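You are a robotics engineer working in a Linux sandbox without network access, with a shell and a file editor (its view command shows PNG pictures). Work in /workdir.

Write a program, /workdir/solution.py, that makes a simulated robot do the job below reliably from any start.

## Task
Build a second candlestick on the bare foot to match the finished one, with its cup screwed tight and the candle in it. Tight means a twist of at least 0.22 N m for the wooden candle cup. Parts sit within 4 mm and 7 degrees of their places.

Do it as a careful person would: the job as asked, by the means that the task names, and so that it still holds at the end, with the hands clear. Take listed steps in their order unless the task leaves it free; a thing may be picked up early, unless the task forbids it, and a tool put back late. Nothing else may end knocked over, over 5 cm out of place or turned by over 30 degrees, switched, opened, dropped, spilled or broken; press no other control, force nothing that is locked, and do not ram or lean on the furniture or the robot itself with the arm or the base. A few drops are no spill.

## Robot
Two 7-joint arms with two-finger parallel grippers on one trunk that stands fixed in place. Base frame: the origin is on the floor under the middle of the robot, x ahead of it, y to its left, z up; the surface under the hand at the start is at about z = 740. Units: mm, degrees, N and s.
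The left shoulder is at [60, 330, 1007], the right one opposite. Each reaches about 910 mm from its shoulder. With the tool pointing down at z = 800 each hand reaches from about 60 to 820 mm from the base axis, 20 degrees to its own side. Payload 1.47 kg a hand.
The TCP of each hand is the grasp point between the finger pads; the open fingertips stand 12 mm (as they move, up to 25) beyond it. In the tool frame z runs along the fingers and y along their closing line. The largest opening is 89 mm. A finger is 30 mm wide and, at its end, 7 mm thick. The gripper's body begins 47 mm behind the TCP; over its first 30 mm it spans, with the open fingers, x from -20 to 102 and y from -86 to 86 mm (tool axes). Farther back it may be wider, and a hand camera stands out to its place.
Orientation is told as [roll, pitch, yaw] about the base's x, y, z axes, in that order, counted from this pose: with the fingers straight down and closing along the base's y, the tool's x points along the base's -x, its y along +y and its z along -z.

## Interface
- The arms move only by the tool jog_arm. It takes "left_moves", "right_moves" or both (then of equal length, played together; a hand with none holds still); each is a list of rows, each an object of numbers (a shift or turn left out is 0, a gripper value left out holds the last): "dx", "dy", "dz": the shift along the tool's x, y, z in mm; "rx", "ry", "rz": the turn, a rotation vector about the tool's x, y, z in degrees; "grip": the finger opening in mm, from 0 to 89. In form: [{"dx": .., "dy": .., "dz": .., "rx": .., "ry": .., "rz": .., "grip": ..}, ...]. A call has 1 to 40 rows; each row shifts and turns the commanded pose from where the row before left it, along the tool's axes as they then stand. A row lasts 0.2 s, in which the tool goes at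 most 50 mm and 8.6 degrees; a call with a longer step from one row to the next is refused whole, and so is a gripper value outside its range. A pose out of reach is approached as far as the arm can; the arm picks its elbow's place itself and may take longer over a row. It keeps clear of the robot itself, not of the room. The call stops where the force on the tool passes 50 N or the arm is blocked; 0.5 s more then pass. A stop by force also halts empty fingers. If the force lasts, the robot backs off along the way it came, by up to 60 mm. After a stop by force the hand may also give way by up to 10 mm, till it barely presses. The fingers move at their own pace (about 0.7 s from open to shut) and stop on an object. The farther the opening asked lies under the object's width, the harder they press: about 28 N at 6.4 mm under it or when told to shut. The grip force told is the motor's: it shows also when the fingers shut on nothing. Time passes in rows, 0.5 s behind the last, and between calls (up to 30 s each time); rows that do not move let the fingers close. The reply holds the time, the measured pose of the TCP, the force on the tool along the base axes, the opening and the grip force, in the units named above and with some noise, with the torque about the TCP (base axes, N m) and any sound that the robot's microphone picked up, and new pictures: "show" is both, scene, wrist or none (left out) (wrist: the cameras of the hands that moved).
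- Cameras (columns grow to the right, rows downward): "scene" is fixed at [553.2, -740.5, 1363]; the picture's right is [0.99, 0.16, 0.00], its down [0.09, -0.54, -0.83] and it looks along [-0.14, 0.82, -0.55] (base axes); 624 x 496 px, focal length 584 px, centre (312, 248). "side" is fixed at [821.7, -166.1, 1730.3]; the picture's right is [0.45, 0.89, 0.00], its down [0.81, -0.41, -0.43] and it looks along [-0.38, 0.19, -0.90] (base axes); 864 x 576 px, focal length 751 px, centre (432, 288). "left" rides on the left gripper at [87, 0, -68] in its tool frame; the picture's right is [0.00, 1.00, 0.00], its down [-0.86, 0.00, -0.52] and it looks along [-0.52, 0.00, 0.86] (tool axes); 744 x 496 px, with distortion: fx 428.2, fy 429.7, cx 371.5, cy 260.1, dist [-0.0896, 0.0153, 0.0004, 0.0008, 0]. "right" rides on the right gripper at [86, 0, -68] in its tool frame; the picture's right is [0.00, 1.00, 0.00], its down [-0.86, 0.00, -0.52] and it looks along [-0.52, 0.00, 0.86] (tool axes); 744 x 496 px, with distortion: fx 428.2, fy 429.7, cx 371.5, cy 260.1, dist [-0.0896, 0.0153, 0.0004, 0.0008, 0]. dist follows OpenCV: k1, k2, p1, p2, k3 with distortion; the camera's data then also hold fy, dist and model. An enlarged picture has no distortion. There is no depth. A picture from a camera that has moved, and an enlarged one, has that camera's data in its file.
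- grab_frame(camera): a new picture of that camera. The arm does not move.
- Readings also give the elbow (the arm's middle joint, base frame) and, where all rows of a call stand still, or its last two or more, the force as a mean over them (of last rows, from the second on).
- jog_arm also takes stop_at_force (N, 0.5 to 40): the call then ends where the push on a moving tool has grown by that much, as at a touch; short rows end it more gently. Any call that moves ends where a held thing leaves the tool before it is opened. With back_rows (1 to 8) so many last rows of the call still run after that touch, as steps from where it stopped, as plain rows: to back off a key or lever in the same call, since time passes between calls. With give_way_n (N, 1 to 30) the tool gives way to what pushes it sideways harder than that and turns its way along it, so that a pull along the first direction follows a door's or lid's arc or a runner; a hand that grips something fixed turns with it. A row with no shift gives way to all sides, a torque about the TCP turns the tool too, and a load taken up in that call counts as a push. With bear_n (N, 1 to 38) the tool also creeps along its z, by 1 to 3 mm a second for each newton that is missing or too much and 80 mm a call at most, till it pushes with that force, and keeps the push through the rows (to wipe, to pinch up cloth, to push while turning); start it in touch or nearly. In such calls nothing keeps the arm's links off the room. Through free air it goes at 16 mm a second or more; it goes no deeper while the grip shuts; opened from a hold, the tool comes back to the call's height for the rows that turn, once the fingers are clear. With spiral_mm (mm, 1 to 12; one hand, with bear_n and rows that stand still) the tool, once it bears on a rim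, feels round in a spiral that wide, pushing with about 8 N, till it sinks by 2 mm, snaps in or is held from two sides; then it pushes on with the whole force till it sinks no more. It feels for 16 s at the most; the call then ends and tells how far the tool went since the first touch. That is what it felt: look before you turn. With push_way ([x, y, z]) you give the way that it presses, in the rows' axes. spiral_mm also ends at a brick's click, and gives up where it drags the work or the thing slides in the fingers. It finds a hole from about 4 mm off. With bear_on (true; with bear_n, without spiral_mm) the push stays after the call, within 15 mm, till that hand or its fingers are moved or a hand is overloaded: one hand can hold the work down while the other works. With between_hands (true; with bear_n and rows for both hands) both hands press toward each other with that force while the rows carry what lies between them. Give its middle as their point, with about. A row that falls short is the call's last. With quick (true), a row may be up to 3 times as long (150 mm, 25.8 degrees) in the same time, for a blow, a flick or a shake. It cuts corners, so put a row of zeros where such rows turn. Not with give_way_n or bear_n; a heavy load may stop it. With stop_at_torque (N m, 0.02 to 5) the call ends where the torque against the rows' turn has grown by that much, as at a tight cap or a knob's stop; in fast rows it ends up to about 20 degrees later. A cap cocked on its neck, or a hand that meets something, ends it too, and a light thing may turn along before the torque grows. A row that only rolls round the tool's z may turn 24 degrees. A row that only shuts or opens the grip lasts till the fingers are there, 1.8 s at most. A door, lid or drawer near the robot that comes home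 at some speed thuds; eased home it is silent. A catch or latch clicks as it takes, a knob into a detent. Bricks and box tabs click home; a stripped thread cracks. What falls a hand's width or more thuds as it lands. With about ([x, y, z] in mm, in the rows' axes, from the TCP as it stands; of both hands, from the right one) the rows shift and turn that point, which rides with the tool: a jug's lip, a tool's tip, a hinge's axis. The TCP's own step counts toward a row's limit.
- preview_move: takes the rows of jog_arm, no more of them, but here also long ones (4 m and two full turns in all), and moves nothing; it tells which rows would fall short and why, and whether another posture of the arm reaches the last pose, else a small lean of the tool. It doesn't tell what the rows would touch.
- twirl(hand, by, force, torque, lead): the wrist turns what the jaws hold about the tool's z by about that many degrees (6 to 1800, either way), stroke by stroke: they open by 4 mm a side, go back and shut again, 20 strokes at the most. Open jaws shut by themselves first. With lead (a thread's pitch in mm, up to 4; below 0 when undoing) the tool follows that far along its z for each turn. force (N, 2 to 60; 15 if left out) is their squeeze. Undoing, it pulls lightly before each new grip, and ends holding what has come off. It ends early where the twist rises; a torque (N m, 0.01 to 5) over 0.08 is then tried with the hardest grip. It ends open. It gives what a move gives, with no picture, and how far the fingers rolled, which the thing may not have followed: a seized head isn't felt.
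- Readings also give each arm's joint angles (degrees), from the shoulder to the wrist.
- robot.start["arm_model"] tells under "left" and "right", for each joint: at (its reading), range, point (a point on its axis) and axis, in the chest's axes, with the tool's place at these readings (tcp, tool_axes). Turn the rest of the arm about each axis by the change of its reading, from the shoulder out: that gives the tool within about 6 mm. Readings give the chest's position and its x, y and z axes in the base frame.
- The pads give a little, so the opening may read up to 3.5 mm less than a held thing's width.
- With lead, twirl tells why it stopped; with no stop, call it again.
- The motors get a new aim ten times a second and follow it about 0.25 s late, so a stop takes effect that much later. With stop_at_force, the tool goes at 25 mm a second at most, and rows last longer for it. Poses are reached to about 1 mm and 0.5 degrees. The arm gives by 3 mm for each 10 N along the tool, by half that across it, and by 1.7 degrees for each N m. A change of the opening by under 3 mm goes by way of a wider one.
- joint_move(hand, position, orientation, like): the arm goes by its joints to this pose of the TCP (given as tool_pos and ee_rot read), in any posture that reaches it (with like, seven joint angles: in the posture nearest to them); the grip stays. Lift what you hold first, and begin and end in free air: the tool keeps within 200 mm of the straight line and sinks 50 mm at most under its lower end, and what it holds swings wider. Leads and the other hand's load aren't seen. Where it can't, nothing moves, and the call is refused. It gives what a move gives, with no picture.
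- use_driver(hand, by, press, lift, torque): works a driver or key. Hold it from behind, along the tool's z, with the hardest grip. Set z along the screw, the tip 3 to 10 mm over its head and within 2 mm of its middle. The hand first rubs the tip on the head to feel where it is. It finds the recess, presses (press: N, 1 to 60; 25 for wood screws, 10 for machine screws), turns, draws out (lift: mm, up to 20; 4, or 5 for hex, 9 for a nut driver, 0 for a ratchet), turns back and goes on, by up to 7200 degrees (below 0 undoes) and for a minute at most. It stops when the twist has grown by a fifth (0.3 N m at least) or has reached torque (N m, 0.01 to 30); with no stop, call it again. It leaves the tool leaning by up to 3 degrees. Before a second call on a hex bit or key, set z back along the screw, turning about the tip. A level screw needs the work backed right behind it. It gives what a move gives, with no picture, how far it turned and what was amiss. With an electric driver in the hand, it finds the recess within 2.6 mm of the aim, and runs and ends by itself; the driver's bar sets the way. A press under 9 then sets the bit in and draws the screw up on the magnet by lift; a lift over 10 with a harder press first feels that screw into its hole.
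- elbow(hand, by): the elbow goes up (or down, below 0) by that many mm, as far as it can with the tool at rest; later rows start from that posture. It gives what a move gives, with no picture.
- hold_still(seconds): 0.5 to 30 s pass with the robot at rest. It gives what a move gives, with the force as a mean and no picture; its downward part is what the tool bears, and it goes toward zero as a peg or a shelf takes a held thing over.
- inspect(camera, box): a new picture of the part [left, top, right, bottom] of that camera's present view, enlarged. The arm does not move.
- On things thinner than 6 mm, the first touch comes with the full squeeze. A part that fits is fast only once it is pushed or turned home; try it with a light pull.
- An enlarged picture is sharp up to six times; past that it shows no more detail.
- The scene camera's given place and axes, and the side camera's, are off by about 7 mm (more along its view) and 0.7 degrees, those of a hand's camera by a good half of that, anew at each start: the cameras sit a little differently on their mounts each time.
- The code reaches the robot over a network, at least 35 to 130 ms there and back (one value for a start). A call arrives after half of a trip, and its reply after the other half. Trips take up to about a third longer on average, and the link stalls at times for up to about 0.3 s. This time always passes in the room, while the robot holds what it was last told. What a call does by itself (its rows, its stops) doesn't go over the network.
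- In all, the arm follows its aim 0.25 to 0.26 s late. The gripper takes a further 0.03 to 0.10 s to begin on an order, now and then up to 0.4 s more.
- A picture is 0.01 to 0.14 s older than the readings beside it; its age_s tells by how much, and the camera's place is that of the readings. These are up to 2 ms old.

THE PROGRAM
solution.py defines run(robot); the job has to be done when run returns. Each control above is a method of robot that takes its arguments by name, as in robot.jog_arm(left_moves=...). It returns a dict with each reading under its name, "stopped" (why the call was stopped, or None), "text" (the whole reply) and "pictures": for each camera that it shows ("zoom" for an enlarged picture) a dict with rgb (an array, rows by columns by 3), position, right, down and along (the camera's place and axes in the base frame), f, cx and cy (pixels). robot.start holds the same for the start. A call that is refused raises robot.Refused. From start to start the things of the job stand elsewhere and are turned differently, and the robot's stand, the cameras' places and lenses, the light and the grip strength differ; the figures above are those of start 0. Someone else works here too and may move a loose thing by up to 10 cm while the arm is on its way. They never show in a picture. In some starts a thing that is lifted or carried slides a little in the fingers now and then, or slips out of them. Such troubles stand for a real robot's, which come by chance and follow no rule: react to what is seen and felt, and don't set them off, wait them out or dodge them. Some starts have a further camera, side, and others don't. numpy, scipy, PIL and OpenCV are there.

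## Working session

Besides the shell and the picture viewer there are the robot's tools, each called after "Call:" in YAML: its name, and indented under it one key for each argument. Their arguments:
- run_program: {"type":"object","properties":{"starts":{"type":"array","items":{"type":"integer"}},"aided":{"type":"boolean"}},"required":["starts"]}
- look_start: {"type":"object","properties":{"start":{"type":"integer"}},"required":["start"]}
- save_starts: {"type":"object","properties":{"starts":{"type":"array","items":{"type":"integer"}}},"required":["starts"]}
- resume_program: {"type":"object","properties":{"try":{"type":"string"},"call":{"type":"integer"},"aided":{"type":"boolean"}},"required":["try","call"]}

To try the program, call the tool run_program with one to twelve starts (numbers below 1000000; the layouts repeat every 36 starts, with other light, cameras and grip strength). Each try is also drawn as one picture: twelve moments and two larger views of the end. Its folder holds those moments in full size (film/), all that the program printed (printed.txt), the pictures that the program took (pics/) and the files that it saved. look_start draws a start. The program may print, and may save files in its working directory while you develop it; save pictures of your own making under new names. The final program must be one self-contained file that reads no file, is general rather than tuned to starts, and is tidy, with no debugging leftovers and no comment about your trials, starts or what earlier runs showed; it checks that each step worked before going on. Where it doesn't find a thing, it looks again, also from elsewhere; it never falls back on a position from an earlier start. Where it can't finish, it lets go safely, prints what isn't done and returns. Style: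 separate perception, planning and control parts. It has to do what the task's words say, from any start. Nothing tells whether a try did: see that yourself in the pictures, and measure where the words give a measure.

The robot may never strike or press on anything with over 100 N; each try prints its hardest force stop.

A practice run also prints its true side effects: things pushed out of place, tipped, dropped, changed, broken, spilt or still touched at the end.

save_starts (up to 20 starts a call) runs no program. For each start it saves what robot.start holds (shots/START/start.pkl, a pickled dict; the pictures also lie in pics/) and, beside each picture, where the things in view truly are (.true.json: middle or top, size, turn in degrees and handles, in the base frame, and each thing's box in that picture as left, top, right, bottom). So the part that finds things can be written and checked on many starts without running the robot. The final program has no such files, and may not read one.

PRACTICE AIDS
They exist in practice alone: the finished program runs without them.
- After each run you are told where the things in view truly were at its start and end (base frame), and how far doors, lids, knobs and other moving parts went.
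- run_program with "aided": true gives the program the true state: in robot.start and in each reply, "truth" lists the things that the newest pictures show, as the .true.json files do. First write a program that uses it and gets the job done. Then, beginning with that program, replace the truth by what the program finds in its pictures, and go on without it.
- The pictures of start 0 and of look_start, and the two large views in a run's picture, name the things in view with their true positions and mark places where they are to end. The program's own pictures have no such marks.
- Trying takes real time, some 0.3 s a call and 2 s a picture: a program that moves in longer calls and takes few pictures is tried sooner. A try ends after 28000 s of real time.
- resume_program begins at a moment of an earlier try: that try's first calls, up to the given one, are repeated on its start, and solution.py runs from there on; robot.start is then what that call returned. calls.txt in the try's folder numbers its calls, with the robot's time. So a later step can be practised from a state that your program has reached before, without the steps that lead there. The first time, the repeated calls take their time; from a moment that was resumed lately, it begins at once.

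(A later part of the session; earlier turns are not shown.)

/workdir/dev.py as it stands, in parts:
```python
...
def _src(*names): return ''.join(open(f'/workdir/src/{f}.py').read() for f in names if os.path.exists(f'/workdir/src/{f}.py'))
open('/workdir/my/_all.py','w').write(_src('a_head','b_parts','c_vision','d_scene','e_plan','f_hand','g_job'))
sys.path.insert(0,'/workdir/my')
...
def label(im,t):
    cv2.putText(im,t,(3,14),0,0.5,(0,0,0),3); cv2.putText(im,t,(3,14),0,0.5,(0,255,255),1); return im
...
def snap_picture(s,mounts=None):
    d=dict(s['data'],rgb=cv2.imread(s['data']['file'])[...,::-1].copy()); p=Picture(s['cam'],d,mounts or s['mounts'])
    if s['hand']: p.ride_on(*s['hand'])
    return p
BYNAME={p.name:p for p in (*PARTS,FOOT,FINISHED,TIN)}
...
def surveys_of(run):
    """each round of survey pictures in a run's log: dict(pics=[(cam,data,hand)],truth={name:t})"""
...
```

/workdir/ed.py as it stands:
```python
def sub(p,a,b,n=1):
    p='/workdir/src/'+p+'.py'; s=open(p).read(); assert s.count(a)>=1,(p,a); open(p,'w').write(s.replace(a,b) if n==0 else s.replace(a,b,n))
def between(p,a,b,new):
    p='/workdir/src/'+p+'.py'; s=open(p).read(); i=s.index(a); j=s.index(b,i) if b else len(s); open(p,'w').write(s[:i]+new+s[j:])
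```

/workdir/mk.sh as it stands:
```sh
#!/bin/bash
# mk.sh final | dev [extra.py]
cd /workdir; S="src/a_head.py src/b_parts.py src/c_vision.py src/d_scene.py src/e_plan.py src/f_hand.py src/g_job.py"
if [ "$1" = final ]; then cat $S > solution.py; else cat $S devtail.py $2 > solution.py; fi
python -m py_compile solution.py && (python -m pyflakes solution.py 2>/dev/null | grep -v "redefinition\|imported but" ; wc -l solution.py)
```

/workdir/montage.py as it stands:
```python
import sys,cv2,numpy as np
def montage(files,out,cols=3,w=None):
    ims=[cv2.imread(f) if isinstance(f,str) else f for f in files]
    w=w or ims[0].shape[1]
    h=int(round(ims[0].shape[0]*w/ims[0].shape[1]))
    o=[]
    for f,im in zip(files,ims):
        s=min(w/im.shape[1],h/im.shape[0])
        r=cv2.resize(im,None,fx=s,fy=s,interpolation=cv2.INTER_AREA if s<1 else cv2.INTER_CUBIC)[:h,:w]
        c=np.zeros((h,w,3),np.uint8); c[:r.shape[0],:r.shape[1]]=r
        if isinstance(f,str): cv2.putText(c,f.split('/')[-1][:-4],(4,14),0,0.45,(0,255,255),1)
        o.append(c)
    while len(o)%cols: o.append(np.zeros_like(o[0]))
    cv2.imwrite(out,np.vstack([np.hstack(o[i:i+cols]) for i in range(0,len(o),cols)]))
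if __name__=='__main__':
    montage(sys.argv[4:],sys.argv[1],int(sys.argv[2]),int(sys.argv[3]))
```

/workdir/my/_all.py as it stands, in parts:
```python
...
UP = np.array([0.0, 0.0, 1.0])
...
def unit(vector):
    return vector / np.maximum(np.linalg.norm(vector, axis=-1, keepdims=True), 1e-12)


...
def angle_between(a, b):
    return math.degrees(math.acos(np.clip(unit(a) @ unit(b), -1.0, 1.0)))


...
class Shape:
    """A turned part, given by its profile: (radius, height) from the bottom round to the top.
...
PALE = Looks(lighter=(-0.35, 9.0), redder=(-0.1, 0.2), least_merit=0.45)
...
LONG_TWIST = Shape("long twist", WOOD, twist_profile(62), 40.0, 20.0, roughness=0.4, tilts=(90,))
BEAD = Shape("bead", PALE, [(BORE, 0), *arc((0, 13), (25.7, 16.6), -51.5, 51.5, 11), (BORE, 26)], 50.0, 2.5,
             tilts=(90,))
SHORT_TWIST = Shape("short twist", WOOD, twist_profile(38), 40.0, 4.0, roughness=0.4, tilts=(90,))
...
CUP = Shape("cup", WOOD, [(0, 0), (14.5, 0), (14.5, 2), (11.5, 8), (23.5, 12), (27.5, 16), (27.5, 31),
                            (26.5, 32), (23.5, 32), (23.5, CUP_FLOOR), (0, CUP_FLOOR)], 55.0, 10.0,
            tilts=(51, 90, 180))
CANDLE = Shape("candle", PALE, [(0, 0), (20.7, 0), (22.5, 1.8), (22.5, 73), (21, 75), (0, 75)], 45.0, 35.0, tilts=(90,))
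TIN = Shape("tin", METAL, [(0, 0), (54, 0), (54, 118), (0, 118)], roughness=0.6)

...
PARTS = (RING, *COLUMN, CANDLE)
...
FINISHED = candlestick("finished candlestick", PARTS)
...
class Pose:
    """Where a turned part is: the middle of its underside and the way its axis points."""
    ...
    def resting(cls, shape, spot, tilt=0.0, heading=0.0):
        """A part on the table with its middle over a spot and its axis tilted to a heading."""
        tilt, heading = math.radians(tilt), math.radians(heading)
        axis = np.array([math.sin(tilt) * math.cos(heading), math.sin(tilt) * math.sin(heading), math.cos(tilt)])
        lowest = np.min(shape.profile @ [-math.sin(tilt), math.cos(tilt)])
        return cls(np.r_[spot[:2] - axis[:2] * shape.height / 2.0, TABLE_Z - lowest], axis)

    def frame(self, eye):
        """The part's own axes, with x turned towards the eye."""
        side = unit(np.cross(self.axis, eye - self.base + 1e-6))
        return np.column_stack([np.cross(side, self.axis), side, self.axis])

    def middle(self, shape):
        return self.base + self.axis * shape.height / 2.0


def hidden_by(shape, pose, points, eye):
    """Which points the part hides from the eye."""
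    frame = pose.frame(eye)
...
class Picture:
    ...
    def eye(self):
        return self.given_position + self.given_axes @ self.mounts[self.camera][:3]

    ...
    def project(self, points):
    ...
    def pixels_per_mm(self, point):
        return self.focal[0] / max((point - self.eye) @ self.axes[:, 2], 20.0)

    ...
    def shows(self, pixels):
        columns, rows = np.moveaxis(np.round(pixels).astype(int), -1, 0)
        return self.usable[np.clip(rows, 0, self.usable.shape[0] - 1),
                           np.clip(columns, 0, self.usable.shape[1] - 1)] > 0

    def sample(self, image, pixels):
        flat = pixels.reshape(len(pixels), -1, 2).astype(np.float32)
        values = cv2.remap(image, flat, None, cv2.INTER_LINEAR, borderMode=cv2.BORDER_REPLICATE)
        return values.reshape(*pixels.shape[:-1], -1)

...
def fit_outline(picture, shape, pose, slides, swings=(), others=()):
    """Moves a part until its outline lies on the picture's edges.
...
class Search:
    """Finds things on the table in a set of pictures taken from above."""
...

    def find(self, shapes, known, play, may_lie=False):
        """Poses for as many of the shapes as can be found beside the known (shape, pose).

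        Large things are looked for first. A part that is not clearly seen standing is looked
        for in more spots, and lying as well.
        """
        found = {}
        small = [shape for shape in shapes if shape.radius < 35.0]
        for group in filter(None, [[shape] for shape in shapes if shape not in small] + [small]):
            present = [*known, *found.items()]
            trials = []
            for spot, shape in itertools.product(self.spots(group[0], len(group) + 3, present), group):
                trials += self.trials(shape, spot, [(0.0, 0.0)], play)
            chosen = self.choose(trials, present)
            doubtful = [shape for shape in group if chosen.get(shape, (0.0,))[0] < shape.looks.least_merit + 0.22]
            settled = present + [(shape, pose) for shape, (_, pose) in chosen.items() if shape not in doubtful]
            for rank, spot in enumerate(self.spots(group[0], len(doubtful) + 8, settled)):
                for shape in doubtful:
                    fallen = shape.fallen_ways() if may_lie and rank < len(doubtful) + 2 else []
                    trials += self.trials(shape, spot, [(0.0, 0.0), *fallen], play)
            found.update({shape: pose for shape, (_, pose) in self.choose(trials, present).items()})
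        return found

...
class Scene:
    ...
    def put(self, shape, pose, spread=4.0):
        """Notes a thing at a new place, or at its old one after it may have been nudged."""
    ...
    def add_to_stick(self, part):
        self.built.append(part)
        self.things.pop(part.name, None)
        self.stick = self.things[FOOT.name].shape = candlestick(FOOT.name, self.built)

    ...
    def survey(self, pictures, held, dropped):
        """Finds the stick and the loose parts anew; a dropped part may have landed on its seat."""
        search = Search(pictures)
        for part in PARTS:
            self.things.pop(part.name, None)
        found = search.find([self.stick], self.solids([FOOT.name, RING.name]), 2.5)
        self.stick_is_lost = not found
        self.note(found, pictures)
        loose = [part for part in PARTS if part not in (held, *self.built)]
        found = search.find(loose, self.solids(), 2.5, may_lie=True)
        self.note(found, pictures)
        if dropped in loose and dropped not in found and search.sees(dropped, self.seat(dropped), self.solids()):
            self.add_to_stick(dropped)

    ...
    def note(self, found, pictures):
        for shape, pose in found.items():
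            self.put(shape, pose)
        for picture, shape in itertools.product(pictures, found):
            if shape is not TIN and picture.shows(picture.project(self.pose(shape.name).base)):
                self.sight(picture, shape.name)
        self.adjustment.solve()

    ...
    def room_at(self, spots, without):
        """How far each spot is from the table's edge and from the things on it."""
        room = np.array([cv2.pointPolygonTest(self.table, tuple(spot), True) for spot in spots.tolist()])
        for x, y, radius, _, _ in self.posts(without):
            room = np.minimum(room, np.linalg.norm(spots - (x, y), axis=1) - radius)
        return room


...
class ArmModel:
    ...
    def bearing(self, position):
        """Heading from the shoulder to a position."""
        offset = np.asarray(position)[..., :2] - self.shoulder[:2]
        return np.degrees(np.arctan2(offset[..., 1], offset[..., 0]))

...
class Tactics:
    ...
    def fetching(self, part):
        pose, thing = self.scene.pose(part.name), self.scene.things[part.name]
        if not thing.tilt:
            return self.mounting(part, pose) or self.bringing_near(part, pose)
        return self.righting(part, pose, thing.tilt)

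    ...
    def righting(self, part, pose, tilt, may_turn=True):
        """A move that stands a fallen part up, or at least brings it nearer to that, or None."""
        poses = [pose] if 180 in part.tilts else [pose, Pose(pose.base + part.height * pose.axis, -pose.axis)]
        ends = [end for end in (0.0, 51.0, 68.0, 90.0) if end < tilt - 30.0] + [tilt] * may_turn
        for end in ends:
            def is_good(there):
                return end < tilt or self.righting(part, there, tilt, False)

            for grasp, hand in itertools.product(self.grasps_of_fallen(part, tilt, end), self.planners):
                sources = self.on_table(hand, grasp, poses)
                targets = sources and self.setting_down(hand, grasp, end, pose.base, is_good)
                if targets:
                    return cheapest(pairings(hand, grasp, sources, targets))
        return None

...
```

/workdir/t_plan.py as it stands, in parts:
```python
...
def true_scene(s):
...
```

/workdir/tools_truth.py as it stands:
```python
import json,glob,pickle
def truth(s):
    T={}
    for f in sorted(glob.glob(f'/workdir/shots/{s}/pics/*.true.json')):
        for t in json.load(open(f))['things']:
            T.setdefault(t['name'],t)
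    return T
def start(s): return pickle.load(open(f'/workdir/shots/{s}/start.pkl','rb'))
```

```bash
cd /workdir && cat > t_wick.py <<'EOF'
from dev import *
ims=[]
for run in sys.argv[1:]:
    for k,s in enumerate(surveys_of(run)):
        t=s['truth'].get('candle')
        if not t: continue
        print(run,k,s['n'],t['centre'],t.get('tilt'),t.get('yaw'),[p['cam'] for p in s['pics']].count('side'), {a:b for a,b in t.items() if a not in('centre','tilt','yaw','name')} if k==0 else '')
EOF
OMP_NUM_THREADS=1 python t_wick.py 023_start52 023_start53 | cut -c1-300
```

```text
023_start52 0 11 [491.0, -377.0, 777.0] 0 174.0 1 {'size': [45.0, 45.0, 75.0], 'foot_top_z': [740.0, 815.0]}
023_start52 1 91 [491.0, -377.0, 777.0] 0 174.0 1 
023_start52 2 163 [491.0, -377.0, 777.0] 0 174.0 1 
023_start52 3 245 [491.0, -377.0, 777.0] 0 174.0 1 
023_start52 4 323 [491.0, -377.0, 777.0] 0 174.0 1 
023_start52 5 401 [491.0, -377.0, 777.0] 0 174.0 1 
023_start52 6 476 [539.0, 61.0, 763.0] 90 -30.0 1 
023_start52 7 555 [540.0, 60.0, 777.0] 180 10.0 1 
023_start53 0 10 [805.0, 34.0, 777.0] 0 -34.0 1 {'size': [45.0, 45.0, 75.0], 'foot_top_z': [740.0, 815.0]}
023_start53 1 90 [539.0, 240.0, 762.0] 90 140.0 1 
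023_start53 2 170 [539.0, 240.0, 777.0] 0 -12.0 1 
023_start53 3 249 [539.0, 240.0, 777.0] 0 -12.0 1 
023_start53 4 334 [539.0, 240.0, 777.0] 0 -12.0 1 
023_start53 5 405 [539.0, 240.0, 777.0] 0 -12.0 1 
```

```bash
cd /workdir && cat > t_wick.py <<'EOF'
from dev import *
rows=[]
for run,k in (('023_start52',5),('023_start52',7),('023_start52',6),('023_start53',1),('023_start53',2)):
    s=surveys_of(run)[k]; t=s['truth']['candle']; c=np.array(t['centre']); row=[]
    M={cam:np.zeros(6) for cam in ('left','right','scene','side')}
    for q in s['pics']:
        p=snap_picture(q,M); u=p.project(c[None])[0]
        if not p.shows(u[None])[0]: continue
        h=60*p.pixels_per_mm(c); kk=100/h
        im=cv2.warpAffine(p.colours[...,::-1].astype('u1'),np.array([[kk,0,100-u[0]*kk],[0,kk,100-u[1]*kk]]),(200,200),flags=cv2.INTER_CUBIC)
        row.append(label(im,f"{q['cam']} {p.pixels_per_mm(c):.1f} t{t['tilt']}"))
    row=(row+[np.zeros((200,200,3),'u1')]*9)[:9]; rows.append(np.hstack(row))
cv2.imwrite('my/wick.png',np.vstack(rows))
EOF
OMP_NUM_THREADS=1 python t_wick.py
```

```text
(no output)
```

View /workdir/my/wick.png

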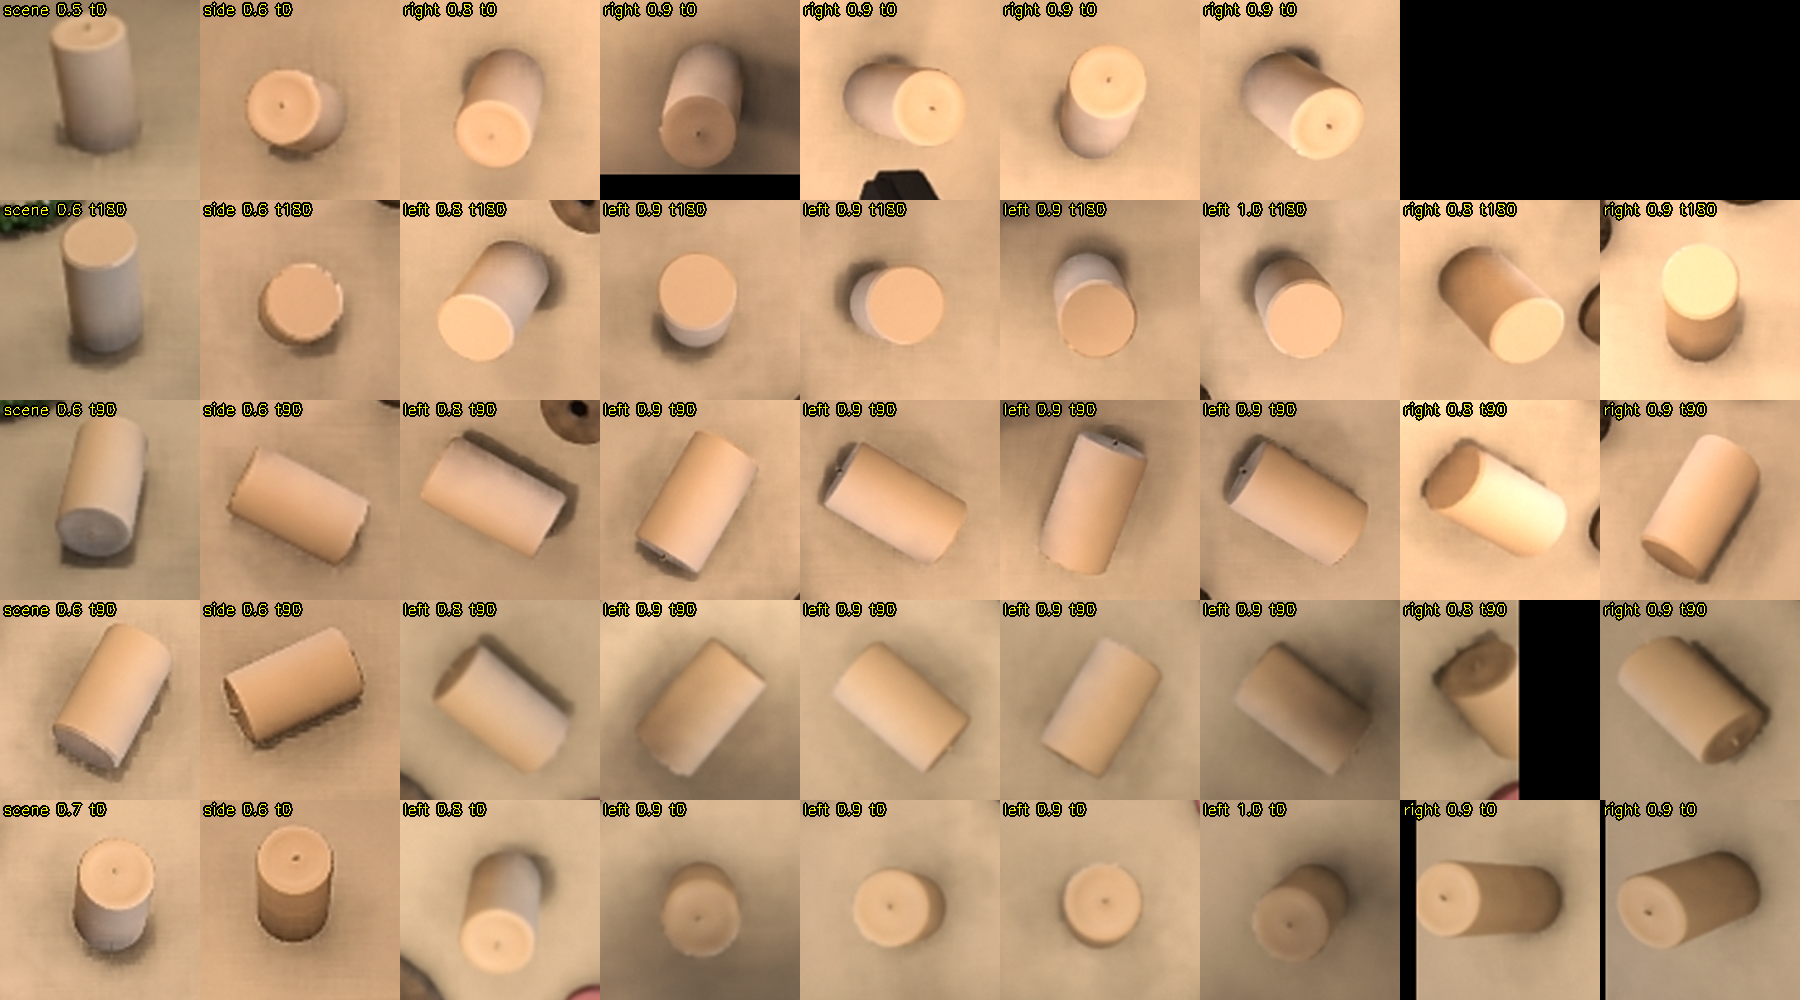

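```bash
cd /workdir && cat > t_wick.py <<'EOF'
from dev import *
from multiprocessing import Pool
def contrast(p,pose):
    top=pose.base+CANDLE.height*pose.axis
    cos=unit(p.eye-top)@pose.axis
    if cos<0.3: return None
    steps=np.mgrid[-7:8,-7:8].reshape(2,-1).T; steps=steps[np.hypot(*steps.T)<7.5]
    px=p.project(top+steps@pose.frame(p.eye)[:,:2].T)
    if not p.shows(px).all(): return None
    v=np.log(p.sample(cv2.GaussianBlur(p.colours,(0,0),0.6),px).mean(1)+4.0)
    A=np.c_[steps,np.ones(len(steps))]; r=v-A@np.linalg.lstsq(A,v,rcond=None)[0]
    return cos,p.pixels_per_mm(top),np.abs(r).max()
def work(run):
    out=[]; last=None
    for k,s in enumerate(surveys_of(run)):
        t=s['truth'].get('candle')
        if not t or t['centre'][2]>790 or t['centre'][2]<750 or t['centre']==last: continue
        last=t['centre']; c=np.array(t['centre']); M={cam:np.zeros(6) for cam in ('left','right','scene','side')}
        P=[snap_picture(q,M) for q in s['pics']]
        if 45<t['tilt']<135:
            best=max(range(0,180,10),key=lambda h:sum(fit_outline(p,CANDLE,Pose.resting(CANDLE,c,90,h),np.eye(3)*4).support for p in P[2::3] if p.shows(p.project(c[None]))[0]))
            pose=Pose.resting(CANDLE,c,90,best)
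        else: pose=Pose.resting(CANDLE,c)
        A=[];B=[]
        for p in P:
            if not p.shows(p.project(c[None]))[0]: continue
            f=fit_outline(p,CANDLE,pose,np.eye(3)*5,[0.06*UP]*int(45<t['tilt']<135))
            if f.support<0.5: continue
            for L,q in ((A,f.pose),(B,Pose(f.pose.base+75*f.pose.axis,-f.pose.axis))):
                r=contrast(p,q)
                if r: L.append(f'{p.camera[:2]}{r[0]:.1f}:{100*r[2]:.0f}')
        out.append(f"{run} {k} tilt {t['tilt']} | {' '.join(A)} | {' '.join(B)}")
    return '\n'.join(out)
if __name__=='__main__':
    R=sorted(os.path.basename(d) for d in glob.glob('runs/02[023]_*'))
    for r in Pool(2).imap(work,R): print(r)
EOF
OMP_NUM_THREADS=1 timeout 560 python t_wick.py
```

```text
020_start0 0 tilt 0 | sc0.6:40 si1.0:40 le0.9:5 le0.9:5 ri0.9:51 ri0.9:56 | 
020_start1 0 tilt 0 | sc0.6:14 si0.9:23 le0.7:22 ri0.9:21 ri0.9:20 ri0.9:23 ri1.0:15 ri0.8:18 | 
020_start29 0 tilt 0 | sc0.5:17 si1.0:20 ri0.8:3 ri0.9:12 ri0.9:12 ri0.9:10 ri0.9:21 | 
020_start3 0 tilt 0 | sc0.7:13 si1.0:18 le0.7:35 le0.9:27 le0.9:34 le0.8:34 le0.9:32 ri0.7:10 ri1.0:11 ri1.0:14 ri0.9:18 ri1.0:22 | 
020_start31 0 tilt 0 | sc0.6:15 si1.0:26 le0.5:13 ri0.7:18 ri0.9:19 ri0.9:16 | 
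020_start5 0 tilt 0 | sc0.6:20 si1.0:36 le0.8:10 le0.7:17 ri0.9:35 ri1.0:22 ri0.9:27 ri1.0:40 ri0.9:30 | 
022_start38 0 tilt 0 | sc0.9:29 si0.9:6 le0.8:27 ri0.6:12 ri0.8:18 ri0.8:17 | 
022_start40 0 tilt 0 | si1.0:11 le0.7:13 le0.8:17 le0.8:24 ri0.8:22 ri1.0:16 ri1.0:22 ri1.0:22 ri1.0:28 | 
022_start42 0 tilt 0 | sc0.7:40 si0.8:30 le0.8:28 le0.7:29 ri0.9:8 ri1.0:17 ri1.0:20 ri1.0:16 ri0.9:33 | 
022_start43 0 tilt 0 | sc0.7:88 si0.9:31 ri0.9:15 ri0.9:22 ri0.9:23 ri0.8:16 | 
022_start44 0 tilt 0 | sc0.5:12 si1.0:21 le0.5:10 ri0.7:8 ri0.9:11 ri0.9:7 | 
022_start45 0 tilt 0 | sc0.7:10 si1.0:8 le0.8:14 le0.7:7 ri0.9:35 ri1.0:21 ri1.0:22 ri1.0:28 ri0.9:21 | 
022_start46 0 tilt 0 | sc0.7:38 si1.0:40 le0.6:15 le0.8:20 ri0.7:13 ri0.9:16 ri0.9:17 ri0.9:14 | 
022_start47 0 tilt 0 | sc0.7:36 si1.0:34 le0.7:17 le0.9:14 le0.9:15 le0.8:17 ri0.9:14 ri1.0:20 ri1.0:23 ri1.0:25 ri0.9:27 | 
022_start48 0 tilt 0 | sc0.5:9 si1.0:24 le0.5:11 le0.7:19 ri0.7:9 ri0.9:16 ri0.9:18 ri0.9:21 | 
022_start49 0 tilt 0 | sc1.0:30 si0.9:17 ri0.7:14 ri0.9:11 ri0.9:12 ri0.9:14 ri0.8:31 | 
022_start50 0 tilt 0 | sc0.6:20 si1.0:30 le0.9:11 le0.9:10 ri0.9:26 ri0.9:20 | 
022_start51 0 tilt 0 | sc0.7:2 si0.9:28 ri0.7:22 ri0.9:25 ri0.9:20 ri0.9:34 | 
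023_start52 0 tilt 0 | sc0.5:7 si1.0:18 ri0.9:13 ri0.9:26 ri0.9:27 ri0.9:24 ri0.8:30 | 
023_start52 6 tilt 90 | sc0.6:5 | ri0.6:4 ri0.4:3
023_start52 7 tilt 180 | sc0.7:1 si1.0:1 le0.8:0 le1.0:0 le1.0:1 le1.0:1 le1.0:1 ri0.7:0 ri0.9:0 ri0.9:0 ri0.9:1 | 
023_start53 0 tilt 0 | sc0.8:29 si1.0:27 le0.8:13 le0.8:13 le0.8:12 ri0.8:26 ri0.8:20 | 
023_start53 1 tilt 90 |  | ri0.7:10 ri0.4:25 ri0.3:19
023_start53 2 tilt 0 | sc0.9:13 si0.9:29 le0.8:8 le1.0:13 le1.0:17 le1.0:16 le0.9:19 ri0.7:26 ri0.7:32 | 
023_start54 0 tilt 0 | sc0.6:10 si0.9:27 ri0.9:14 ri0.9:24 ri0.9:16 ri1.0:22 ri0.9:23 | 
023_start54 6 tilt 90 |  | le0.4:3
023_start54 7 tilt 0 | sc0.9:13 si1.0:19 le0.8:19 le0.9:40 le0.9:26 le0.9:28 le0.9:40 | 
023_start55 0 tilt 0 | sc0.6:11 si0.9:22 ri0.9:15 ri0.9:37 ri0.9:18 ri1.0:25 ri0.9:51 | 
023_start55 3 tilt 90 | sc0.6:3 le0.4:2 | ri0.4:18
023_start55 4 tilt 0 | sc0.7:39 si1.0:17 le0.8:23 le1.0:15 le0.9:20 le0.9:27 le0.9:28 ri0.8:23 ri0.9:20 ri0.9:28 ri0.9:28 | 
023_start56 0 tilt 0 | sc0.9:10 si1.0:17 le0.8:15 le1.0:18 le1.0:14 le1.0:9 le1.0:22 ri0.7:26 ri0.9:36 ri0.9:26 ri0.9:30 | 
023_start56 1 tilt 90 |  | sc0.5:2 ri0.5:3 ri0.5:2 ri0.5:2
023_start56 2 tilt 0 | sc0.8:10 si1.0:14 le0.8:21 le1.0:17 le1.0:14 le1.0:14 le1.0:32 ri0.6:40 ri0.8:38 ri0.8:36 | 
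023_start57 0 tilt 0 | sc0.7:13 si1.0:23 ri0.9:28 ri0.9:18 ri0.9:21 ri1.0:19 ri0.9:32 | 
023_start57 2 tilt 90 | sc0.6:12 le0.5:5 le0.5:5 | 
023_start57 3 tilt 0 | sc0.7:16 si1.0:25 le0.7:31 le0.8:27 le0.8:33 ri0.9:17 ri1.0:31 ri1.0:32 ri1.0:40 ri0.9:26 | 
023_start58 0 tilt 0 | sc0.7:28 si1.0:19 le0.8:12 le0.8:21 ri0.7:23 ri0.9:22 ri0.9:17 | 
023_start58 1 tilt 90 | sc0.6:10 le0.3:2 | ri0.4:1 ri0.3:2 ri0.3:2 ri0.4:1 ri0.4:3
023_start58 2 tilt 0 | sc0.7:16 si0.9:22 le0.8:9 le1.0:12 le1.0:8 le1.0:9 le1.0:18 ri0.7:24 ri0.9:31 ri0.9:25 ri0.9:36 | 
023_start59 0 tilt 0 | sc0.5:7 si1.0:17 le0.7:14 ri0.7:8 ri0.9:8 ri0.9:16 | 
023_start59 2 tilt 90 | ri0.4:2 | 
023_start59 3 tilt 0 | sc0.5:10 si1.0:16 ri0.8:7 ri0.9:22 ri0.9:13 ri1.0:13 ri0.9:12 | 
```

```bash
cd /workdir && cat > /tmp/e1.py <<'EOF'
from ed import *
sub('b_parts','tilts=(51, 90, 180))','tilts=(47, 90, 180))')
sub('b_parts','''CANDLE = Shape("candle", PALE, [(0, 0), (20.7, 0), (22.5, 1.8), (22.5, 73), (21, 75), (0, 75)], 45.0, 35.0, tilts=(90,))''',
'''CANDLE = Shape("candle", PALE, [(0, 0), (20.7, 0), (22.5, 1.8), (22.5, 73), (21, 75), (0, 75)], 45.0, 35.0,
               tilts=(90, 180))''')
sub('c_vision','''    def middle(self, shape):
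        return self.base + self.axis * shape.height / 2.0
''','''    def middle(self, shape):
        return self.base + self.axis * shape.height / 2.0

    def reversed(self, shape):
        return Pose(self.base + self.axis * shape.height, -self.axis)
''')
sub('d_scene','''    def find(self, shapes, known, play, may_lie=False):''','''    def wick_evidence(self, pose):
        """Above zero where the candle's top shows the spot of a wick, below where it is plain."""
        top, evidence = pose.reversed(CANDLE).base, 0.0
        steps = np.array([step for step in itertools.product(range(-7, 8), repeat=2) if math.hypot(*step) < 7.5])
        plane = np.c_[steps, np.ones(len(steps))]
        for picture in self.pictures:
            facing = unit(picture.eye - top) @ pose.axis
            pixels = picture.project(top + steps @ pose.frame(picture.eye)[:, :2].T)
            if facing > 0.3 and picture.shows(pixels).all():
                tones = np.log(picture.sample(cv2.GaussianBlur(picture.colours, (0, 0), 0.6), pixels).mean(1) + 4.0)
                contrast = np.abs(tones - plane @ np.linalg.lstsq(plane, tones, rcond=None)[0]).max()
                evidence += facing ** 2 * min(contrast / 0.045 - 1.0, 1.0)
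        return evidence

    def find(self, shapes, known, play, may_lie=False):''')
sub('d_scene','''        self.note(found, pictures)
        if dropped in loose''','''        self.note(found, pictures)
        if CANDLE in found:
            pose = self.pose(CANDLE.name)
            self.put(CANDLE, max(pose, pose.reversed(CANDLE), key=search.wick_evidence), 0.3)
        if dropped in loose''')
sub('e_plan','''        poses = [pose] if 180 in part.tilts else [pose, Pose(pose.base + part.height * pose.axis, -pose.axis)]
        ends = [end for end in (0.0, 51.0, 68.0, 90.0) if end < tilt - 30.0] + [tilt] * may_turn
''','''        poses = [pose] if 180 in part.tilts else [pose, pose.reversed(part)]
        is_squat = part.height < 1.3 * part.radius
        ends = [end for end in ((0.0, 47.0, 55.0, 68.0, 90.0) if is_squat else (0.0, 90.0)) if end < tilt - 30.0]
        ends += [tilt] * may_turn
''')
EOF
python /tmp/e1.py && cat > t_right.py <<'EOF'
from dev import *
from t_plan import true_scene
from multiprocessing import Pool
def work(a):
    s,part,tilt=a
    S,K=true_scene(s); t0=time.time(); out=[]; rng=np.random.default_rng(s)
    if FINISHED.name not in S.things: S.put(FINISHED,Pose(np.array([1100.,0,740])))
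    for p in PARTS[:PARTS.index(part)]: S.add_to_stick(p)
    S.put(part,Pose.resting(part,S.pose(part.name).base,tilt,rng.uniform(0,360)))
    for i in range(5):
        if not S.things[part.name].tilt: break
        m=K.fetching(part)
        if m is None: out.append('**'); break
        end=angle_between(m.target.pose.axis,UP); out.append(f'{m.hand[0]}->{end:.0f}')
        S.put(part,m.target.pose if end>80 or (part is CUP and end>40) else Pose.resting(part,m.target.pose.base))
    return f'{s}:'+','.join(out)+f'({time.time()-t0:.0f}s)'
if __name__=='__main__':
    for part,tilt in ((CUP,180),(CUP,47),(CANDLE,180),(CANDLE,90),(LONG_TWIST,90)):
        print(part.name,tilt,*Pool(2).map(lambda:0,[]) ,flush=True) if 0 else None
        with Pool(2) as P: print(part.name,tilt,*P.map(work,[(s,part.name,tilt) for s in range(0,36,3)]),flush=True)
EOF
sed -i 's/    s,part,tilt=a/    s,part,tilt=a; part=BYNAME[part]/; /if 0 else None/d' t_right.py; OMP_NUM_THREADS=1 timeout 570 python t_right.py
```

```text
cup 180 0:l->68,l->0(2s) 3:l->68,l->0(2s) 6:l->68,l->0(2s) 9:l->68,l->0(2s) 12:r->68,r->0(2s) 15:l->68,l->0(2s) 18:l->68,l->0(2s) 21:r->68,l->0(2s) 24:l->68,l->0(2s) 27:l->68,l->0(2s) 30:l->68,l->0(2s) 33:l->68,l->0(2s)
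cup 47 0:l->0(1s) 3:r->0(1s) 6:l->0(0s) 9:r->0(0s) 12:r->0(1s) 15:r->0(0s) 18:l->0(1s) 21:r->0(1s) 24:l->0(1s) 27:r->0(0s) 30:r->0(1s) 33:l->0(1s)
candle 180 0:l->90,l->90,l->0(3s) 3:l->90,l->90,r->0(3s) 6:l->90,l->90,l->0(3s) 9:l->90,l->0(2s) 12:r->90,l->0(2s) 15:r->90,r->0(2s) 18:l->90,l->0(2s) 21:l->90,l->0(2s) 24:l->90,l->0(2s) 27:l->90,l->0(2s) 30:r->90,r->0(2s) 33:r->90,r->0(2s)
candle 90 0:r->0(1s) 3:l->90,r->0(2s) 6:l->0(1s) 9:r->0(1s) 12:r->90,r->0(2s) 15:r->0(1s) 18:l->0(1s) 21:r->0(1s) 24:r->90,l->0(2s) 27:r->0(1s) 30:r->0(1s) 33:r->0(1s)
long twist 90 0:l->0(1s) 3:l->0(1s) 6:l->90,l->0(2s) 9:l->0(1s) 12:l->0(1s) 15:**(1s) 18:l->0(1s) 21:l->0(1s) 24:l->0(1s) 27:l->0(1s) 30:l->0(1s) 33:l->0(1s)
```

```bash
cd /workdir && cat > /tmp/e2.py <<'EOF'
from ed import *
sub('e_plan','''                return end < tilt or self.righting(part, there, tilt, False)''','''                return end < min(tilt, 90.0) or self.righting(part, there, end, False)''')
sub('e_plan','(0.0, 47.0, 55.0, 68.0, 90.0)','(0.0, 47.0, 68.0, 90.0)')
EOF
python /tmp/e2.py; cat > t_right.py <<'EOF'
from dev import *
from t_plan import true_scene
from multiprocessing import Pool
def work(a):
    s,part,tilt=a; part=BYNAME[part]
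    S,K=true_scene(s); t0=time.time(); out=[]; rng=np.random.default_rng(s+int(part.height))
    if FINISHED.name not in S.things: S.put(FINISHED,Pose(np.array([1100.,0,740])))
    for p in PARTS[:PARTS.index(part)]: S.add_to_stick(p)
    for i in range(99):
        spot=S.pose(part.name).base+rng.normal(0,45,3)
        if S.room_at(spot[None,:2],[part.name])[0]>part.radius+4: break
    h=rng.uniform(0,360); room=S.room_at(spot[None,:2],[part.name])[0]
    S.put(part,Pose.resting(part,spot,tilt,h))
    for i in range(5):
        if not S.things[part.name].tilt: break
        m=K.fetching(part)
        if m is None:
            d=[(np.linalg.norm(spot[:2]-P.model.shoulder[:2]),P.model.bearing(spot)) for P in K.planners.values()]; d=min(d)
            return f'[{s}:{i} dist {d[0]:.0f} rel {(h-d[1])%360:.0f} room {room:.0f}]'
        end=angle_between(m.target.pose.axis,UP); out.append(f'{m.hand[0]}->{end:.0f}')
        S.put(part,m.target.pose if end>80 or (part is CUP and end>40) else Pose.resting(part,m.target.pose.base))
    return str(len(out))
if __name__=='__main__':
    for part,tilt in ((CUP,180),(CUP,47),(CANDLE,90),(LONG_TWIST,90),(SHORT_TWIST,90),(BEAD,90)):
        with Pool(2) as P: print(part.name,tilt,*P.map(work,[(s,part.name,tilt) for s in range(36)]),flush=True)
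EOF
OMP_NUM_THREADS=1 timeout 570 python t_right.py
```

```text
cup 180 2 2 2 2 2 2 2 2 2 2 2 2 2 2 2 2 2 2 2 2 2 2 2 2 2 2 2 2 2 2 2 2 2 2 2 2
cup 47 1 1 1 1 1 1 1 1 1 1 1 1 2 1 1 1 1 1 1 1 1 1 1 1 [24:0 dist 759 rel 239 room 101] 1 1 1 1 1 1 [31:0 dist 657 rel 169 room 32] 1 1 1 1
candle 90 [0:0 dist 695 rel 274 room 42] 1 [2:0 dist 817 rel 104 room 156] 1 1 1 1 1 1 1 1 1 1 1 2 1 1 2 1 1 1 1 2 2 2 1 1 1 1 2 1 2 1 1 1 1
long twist 90 1 1 1 1 1 1 1 1 1 [9:0 dist 825 rel 242 room 164] 1 1 1 1 1 1 1 1 [18:0 dist 503 rel 180 room 40] 1 1 1 1 1 1 1 [26:0 dist 772 rel 266 room 87] 1 1 1 1 1 1 1 1 1
short twist 90 1 1 1 [3:0 dist 633 rel 287 room 40] 1 1 1 1 1 1 1 1 [12:0 dist 822 rel 329 room 74] 1 2 [15:0 dist 649 rel 325 room 46] 1 [17:0 dist 775 rel 82 room 132] 1 1 1 1 1 1 1 1 1 1 1 1 1 [31:0 dist 905 rel 245 room 86] 1 1 1 1
bead 90 1 1 1 1 1 1 1 1 [8:0 dist 679 rel 226 room 36] 1 1 1 1 1 1 1 1 1 1 1 1 1 1 1 1 [25:0 dist 477 rel 104 room 38] 1 1 1 1 1 1 1 [33:0 dist 489 rel 163 room 35] 1 1
```

```bash
cd /workdir
./mk.sh dev
```

```text
1892 solution.py
```

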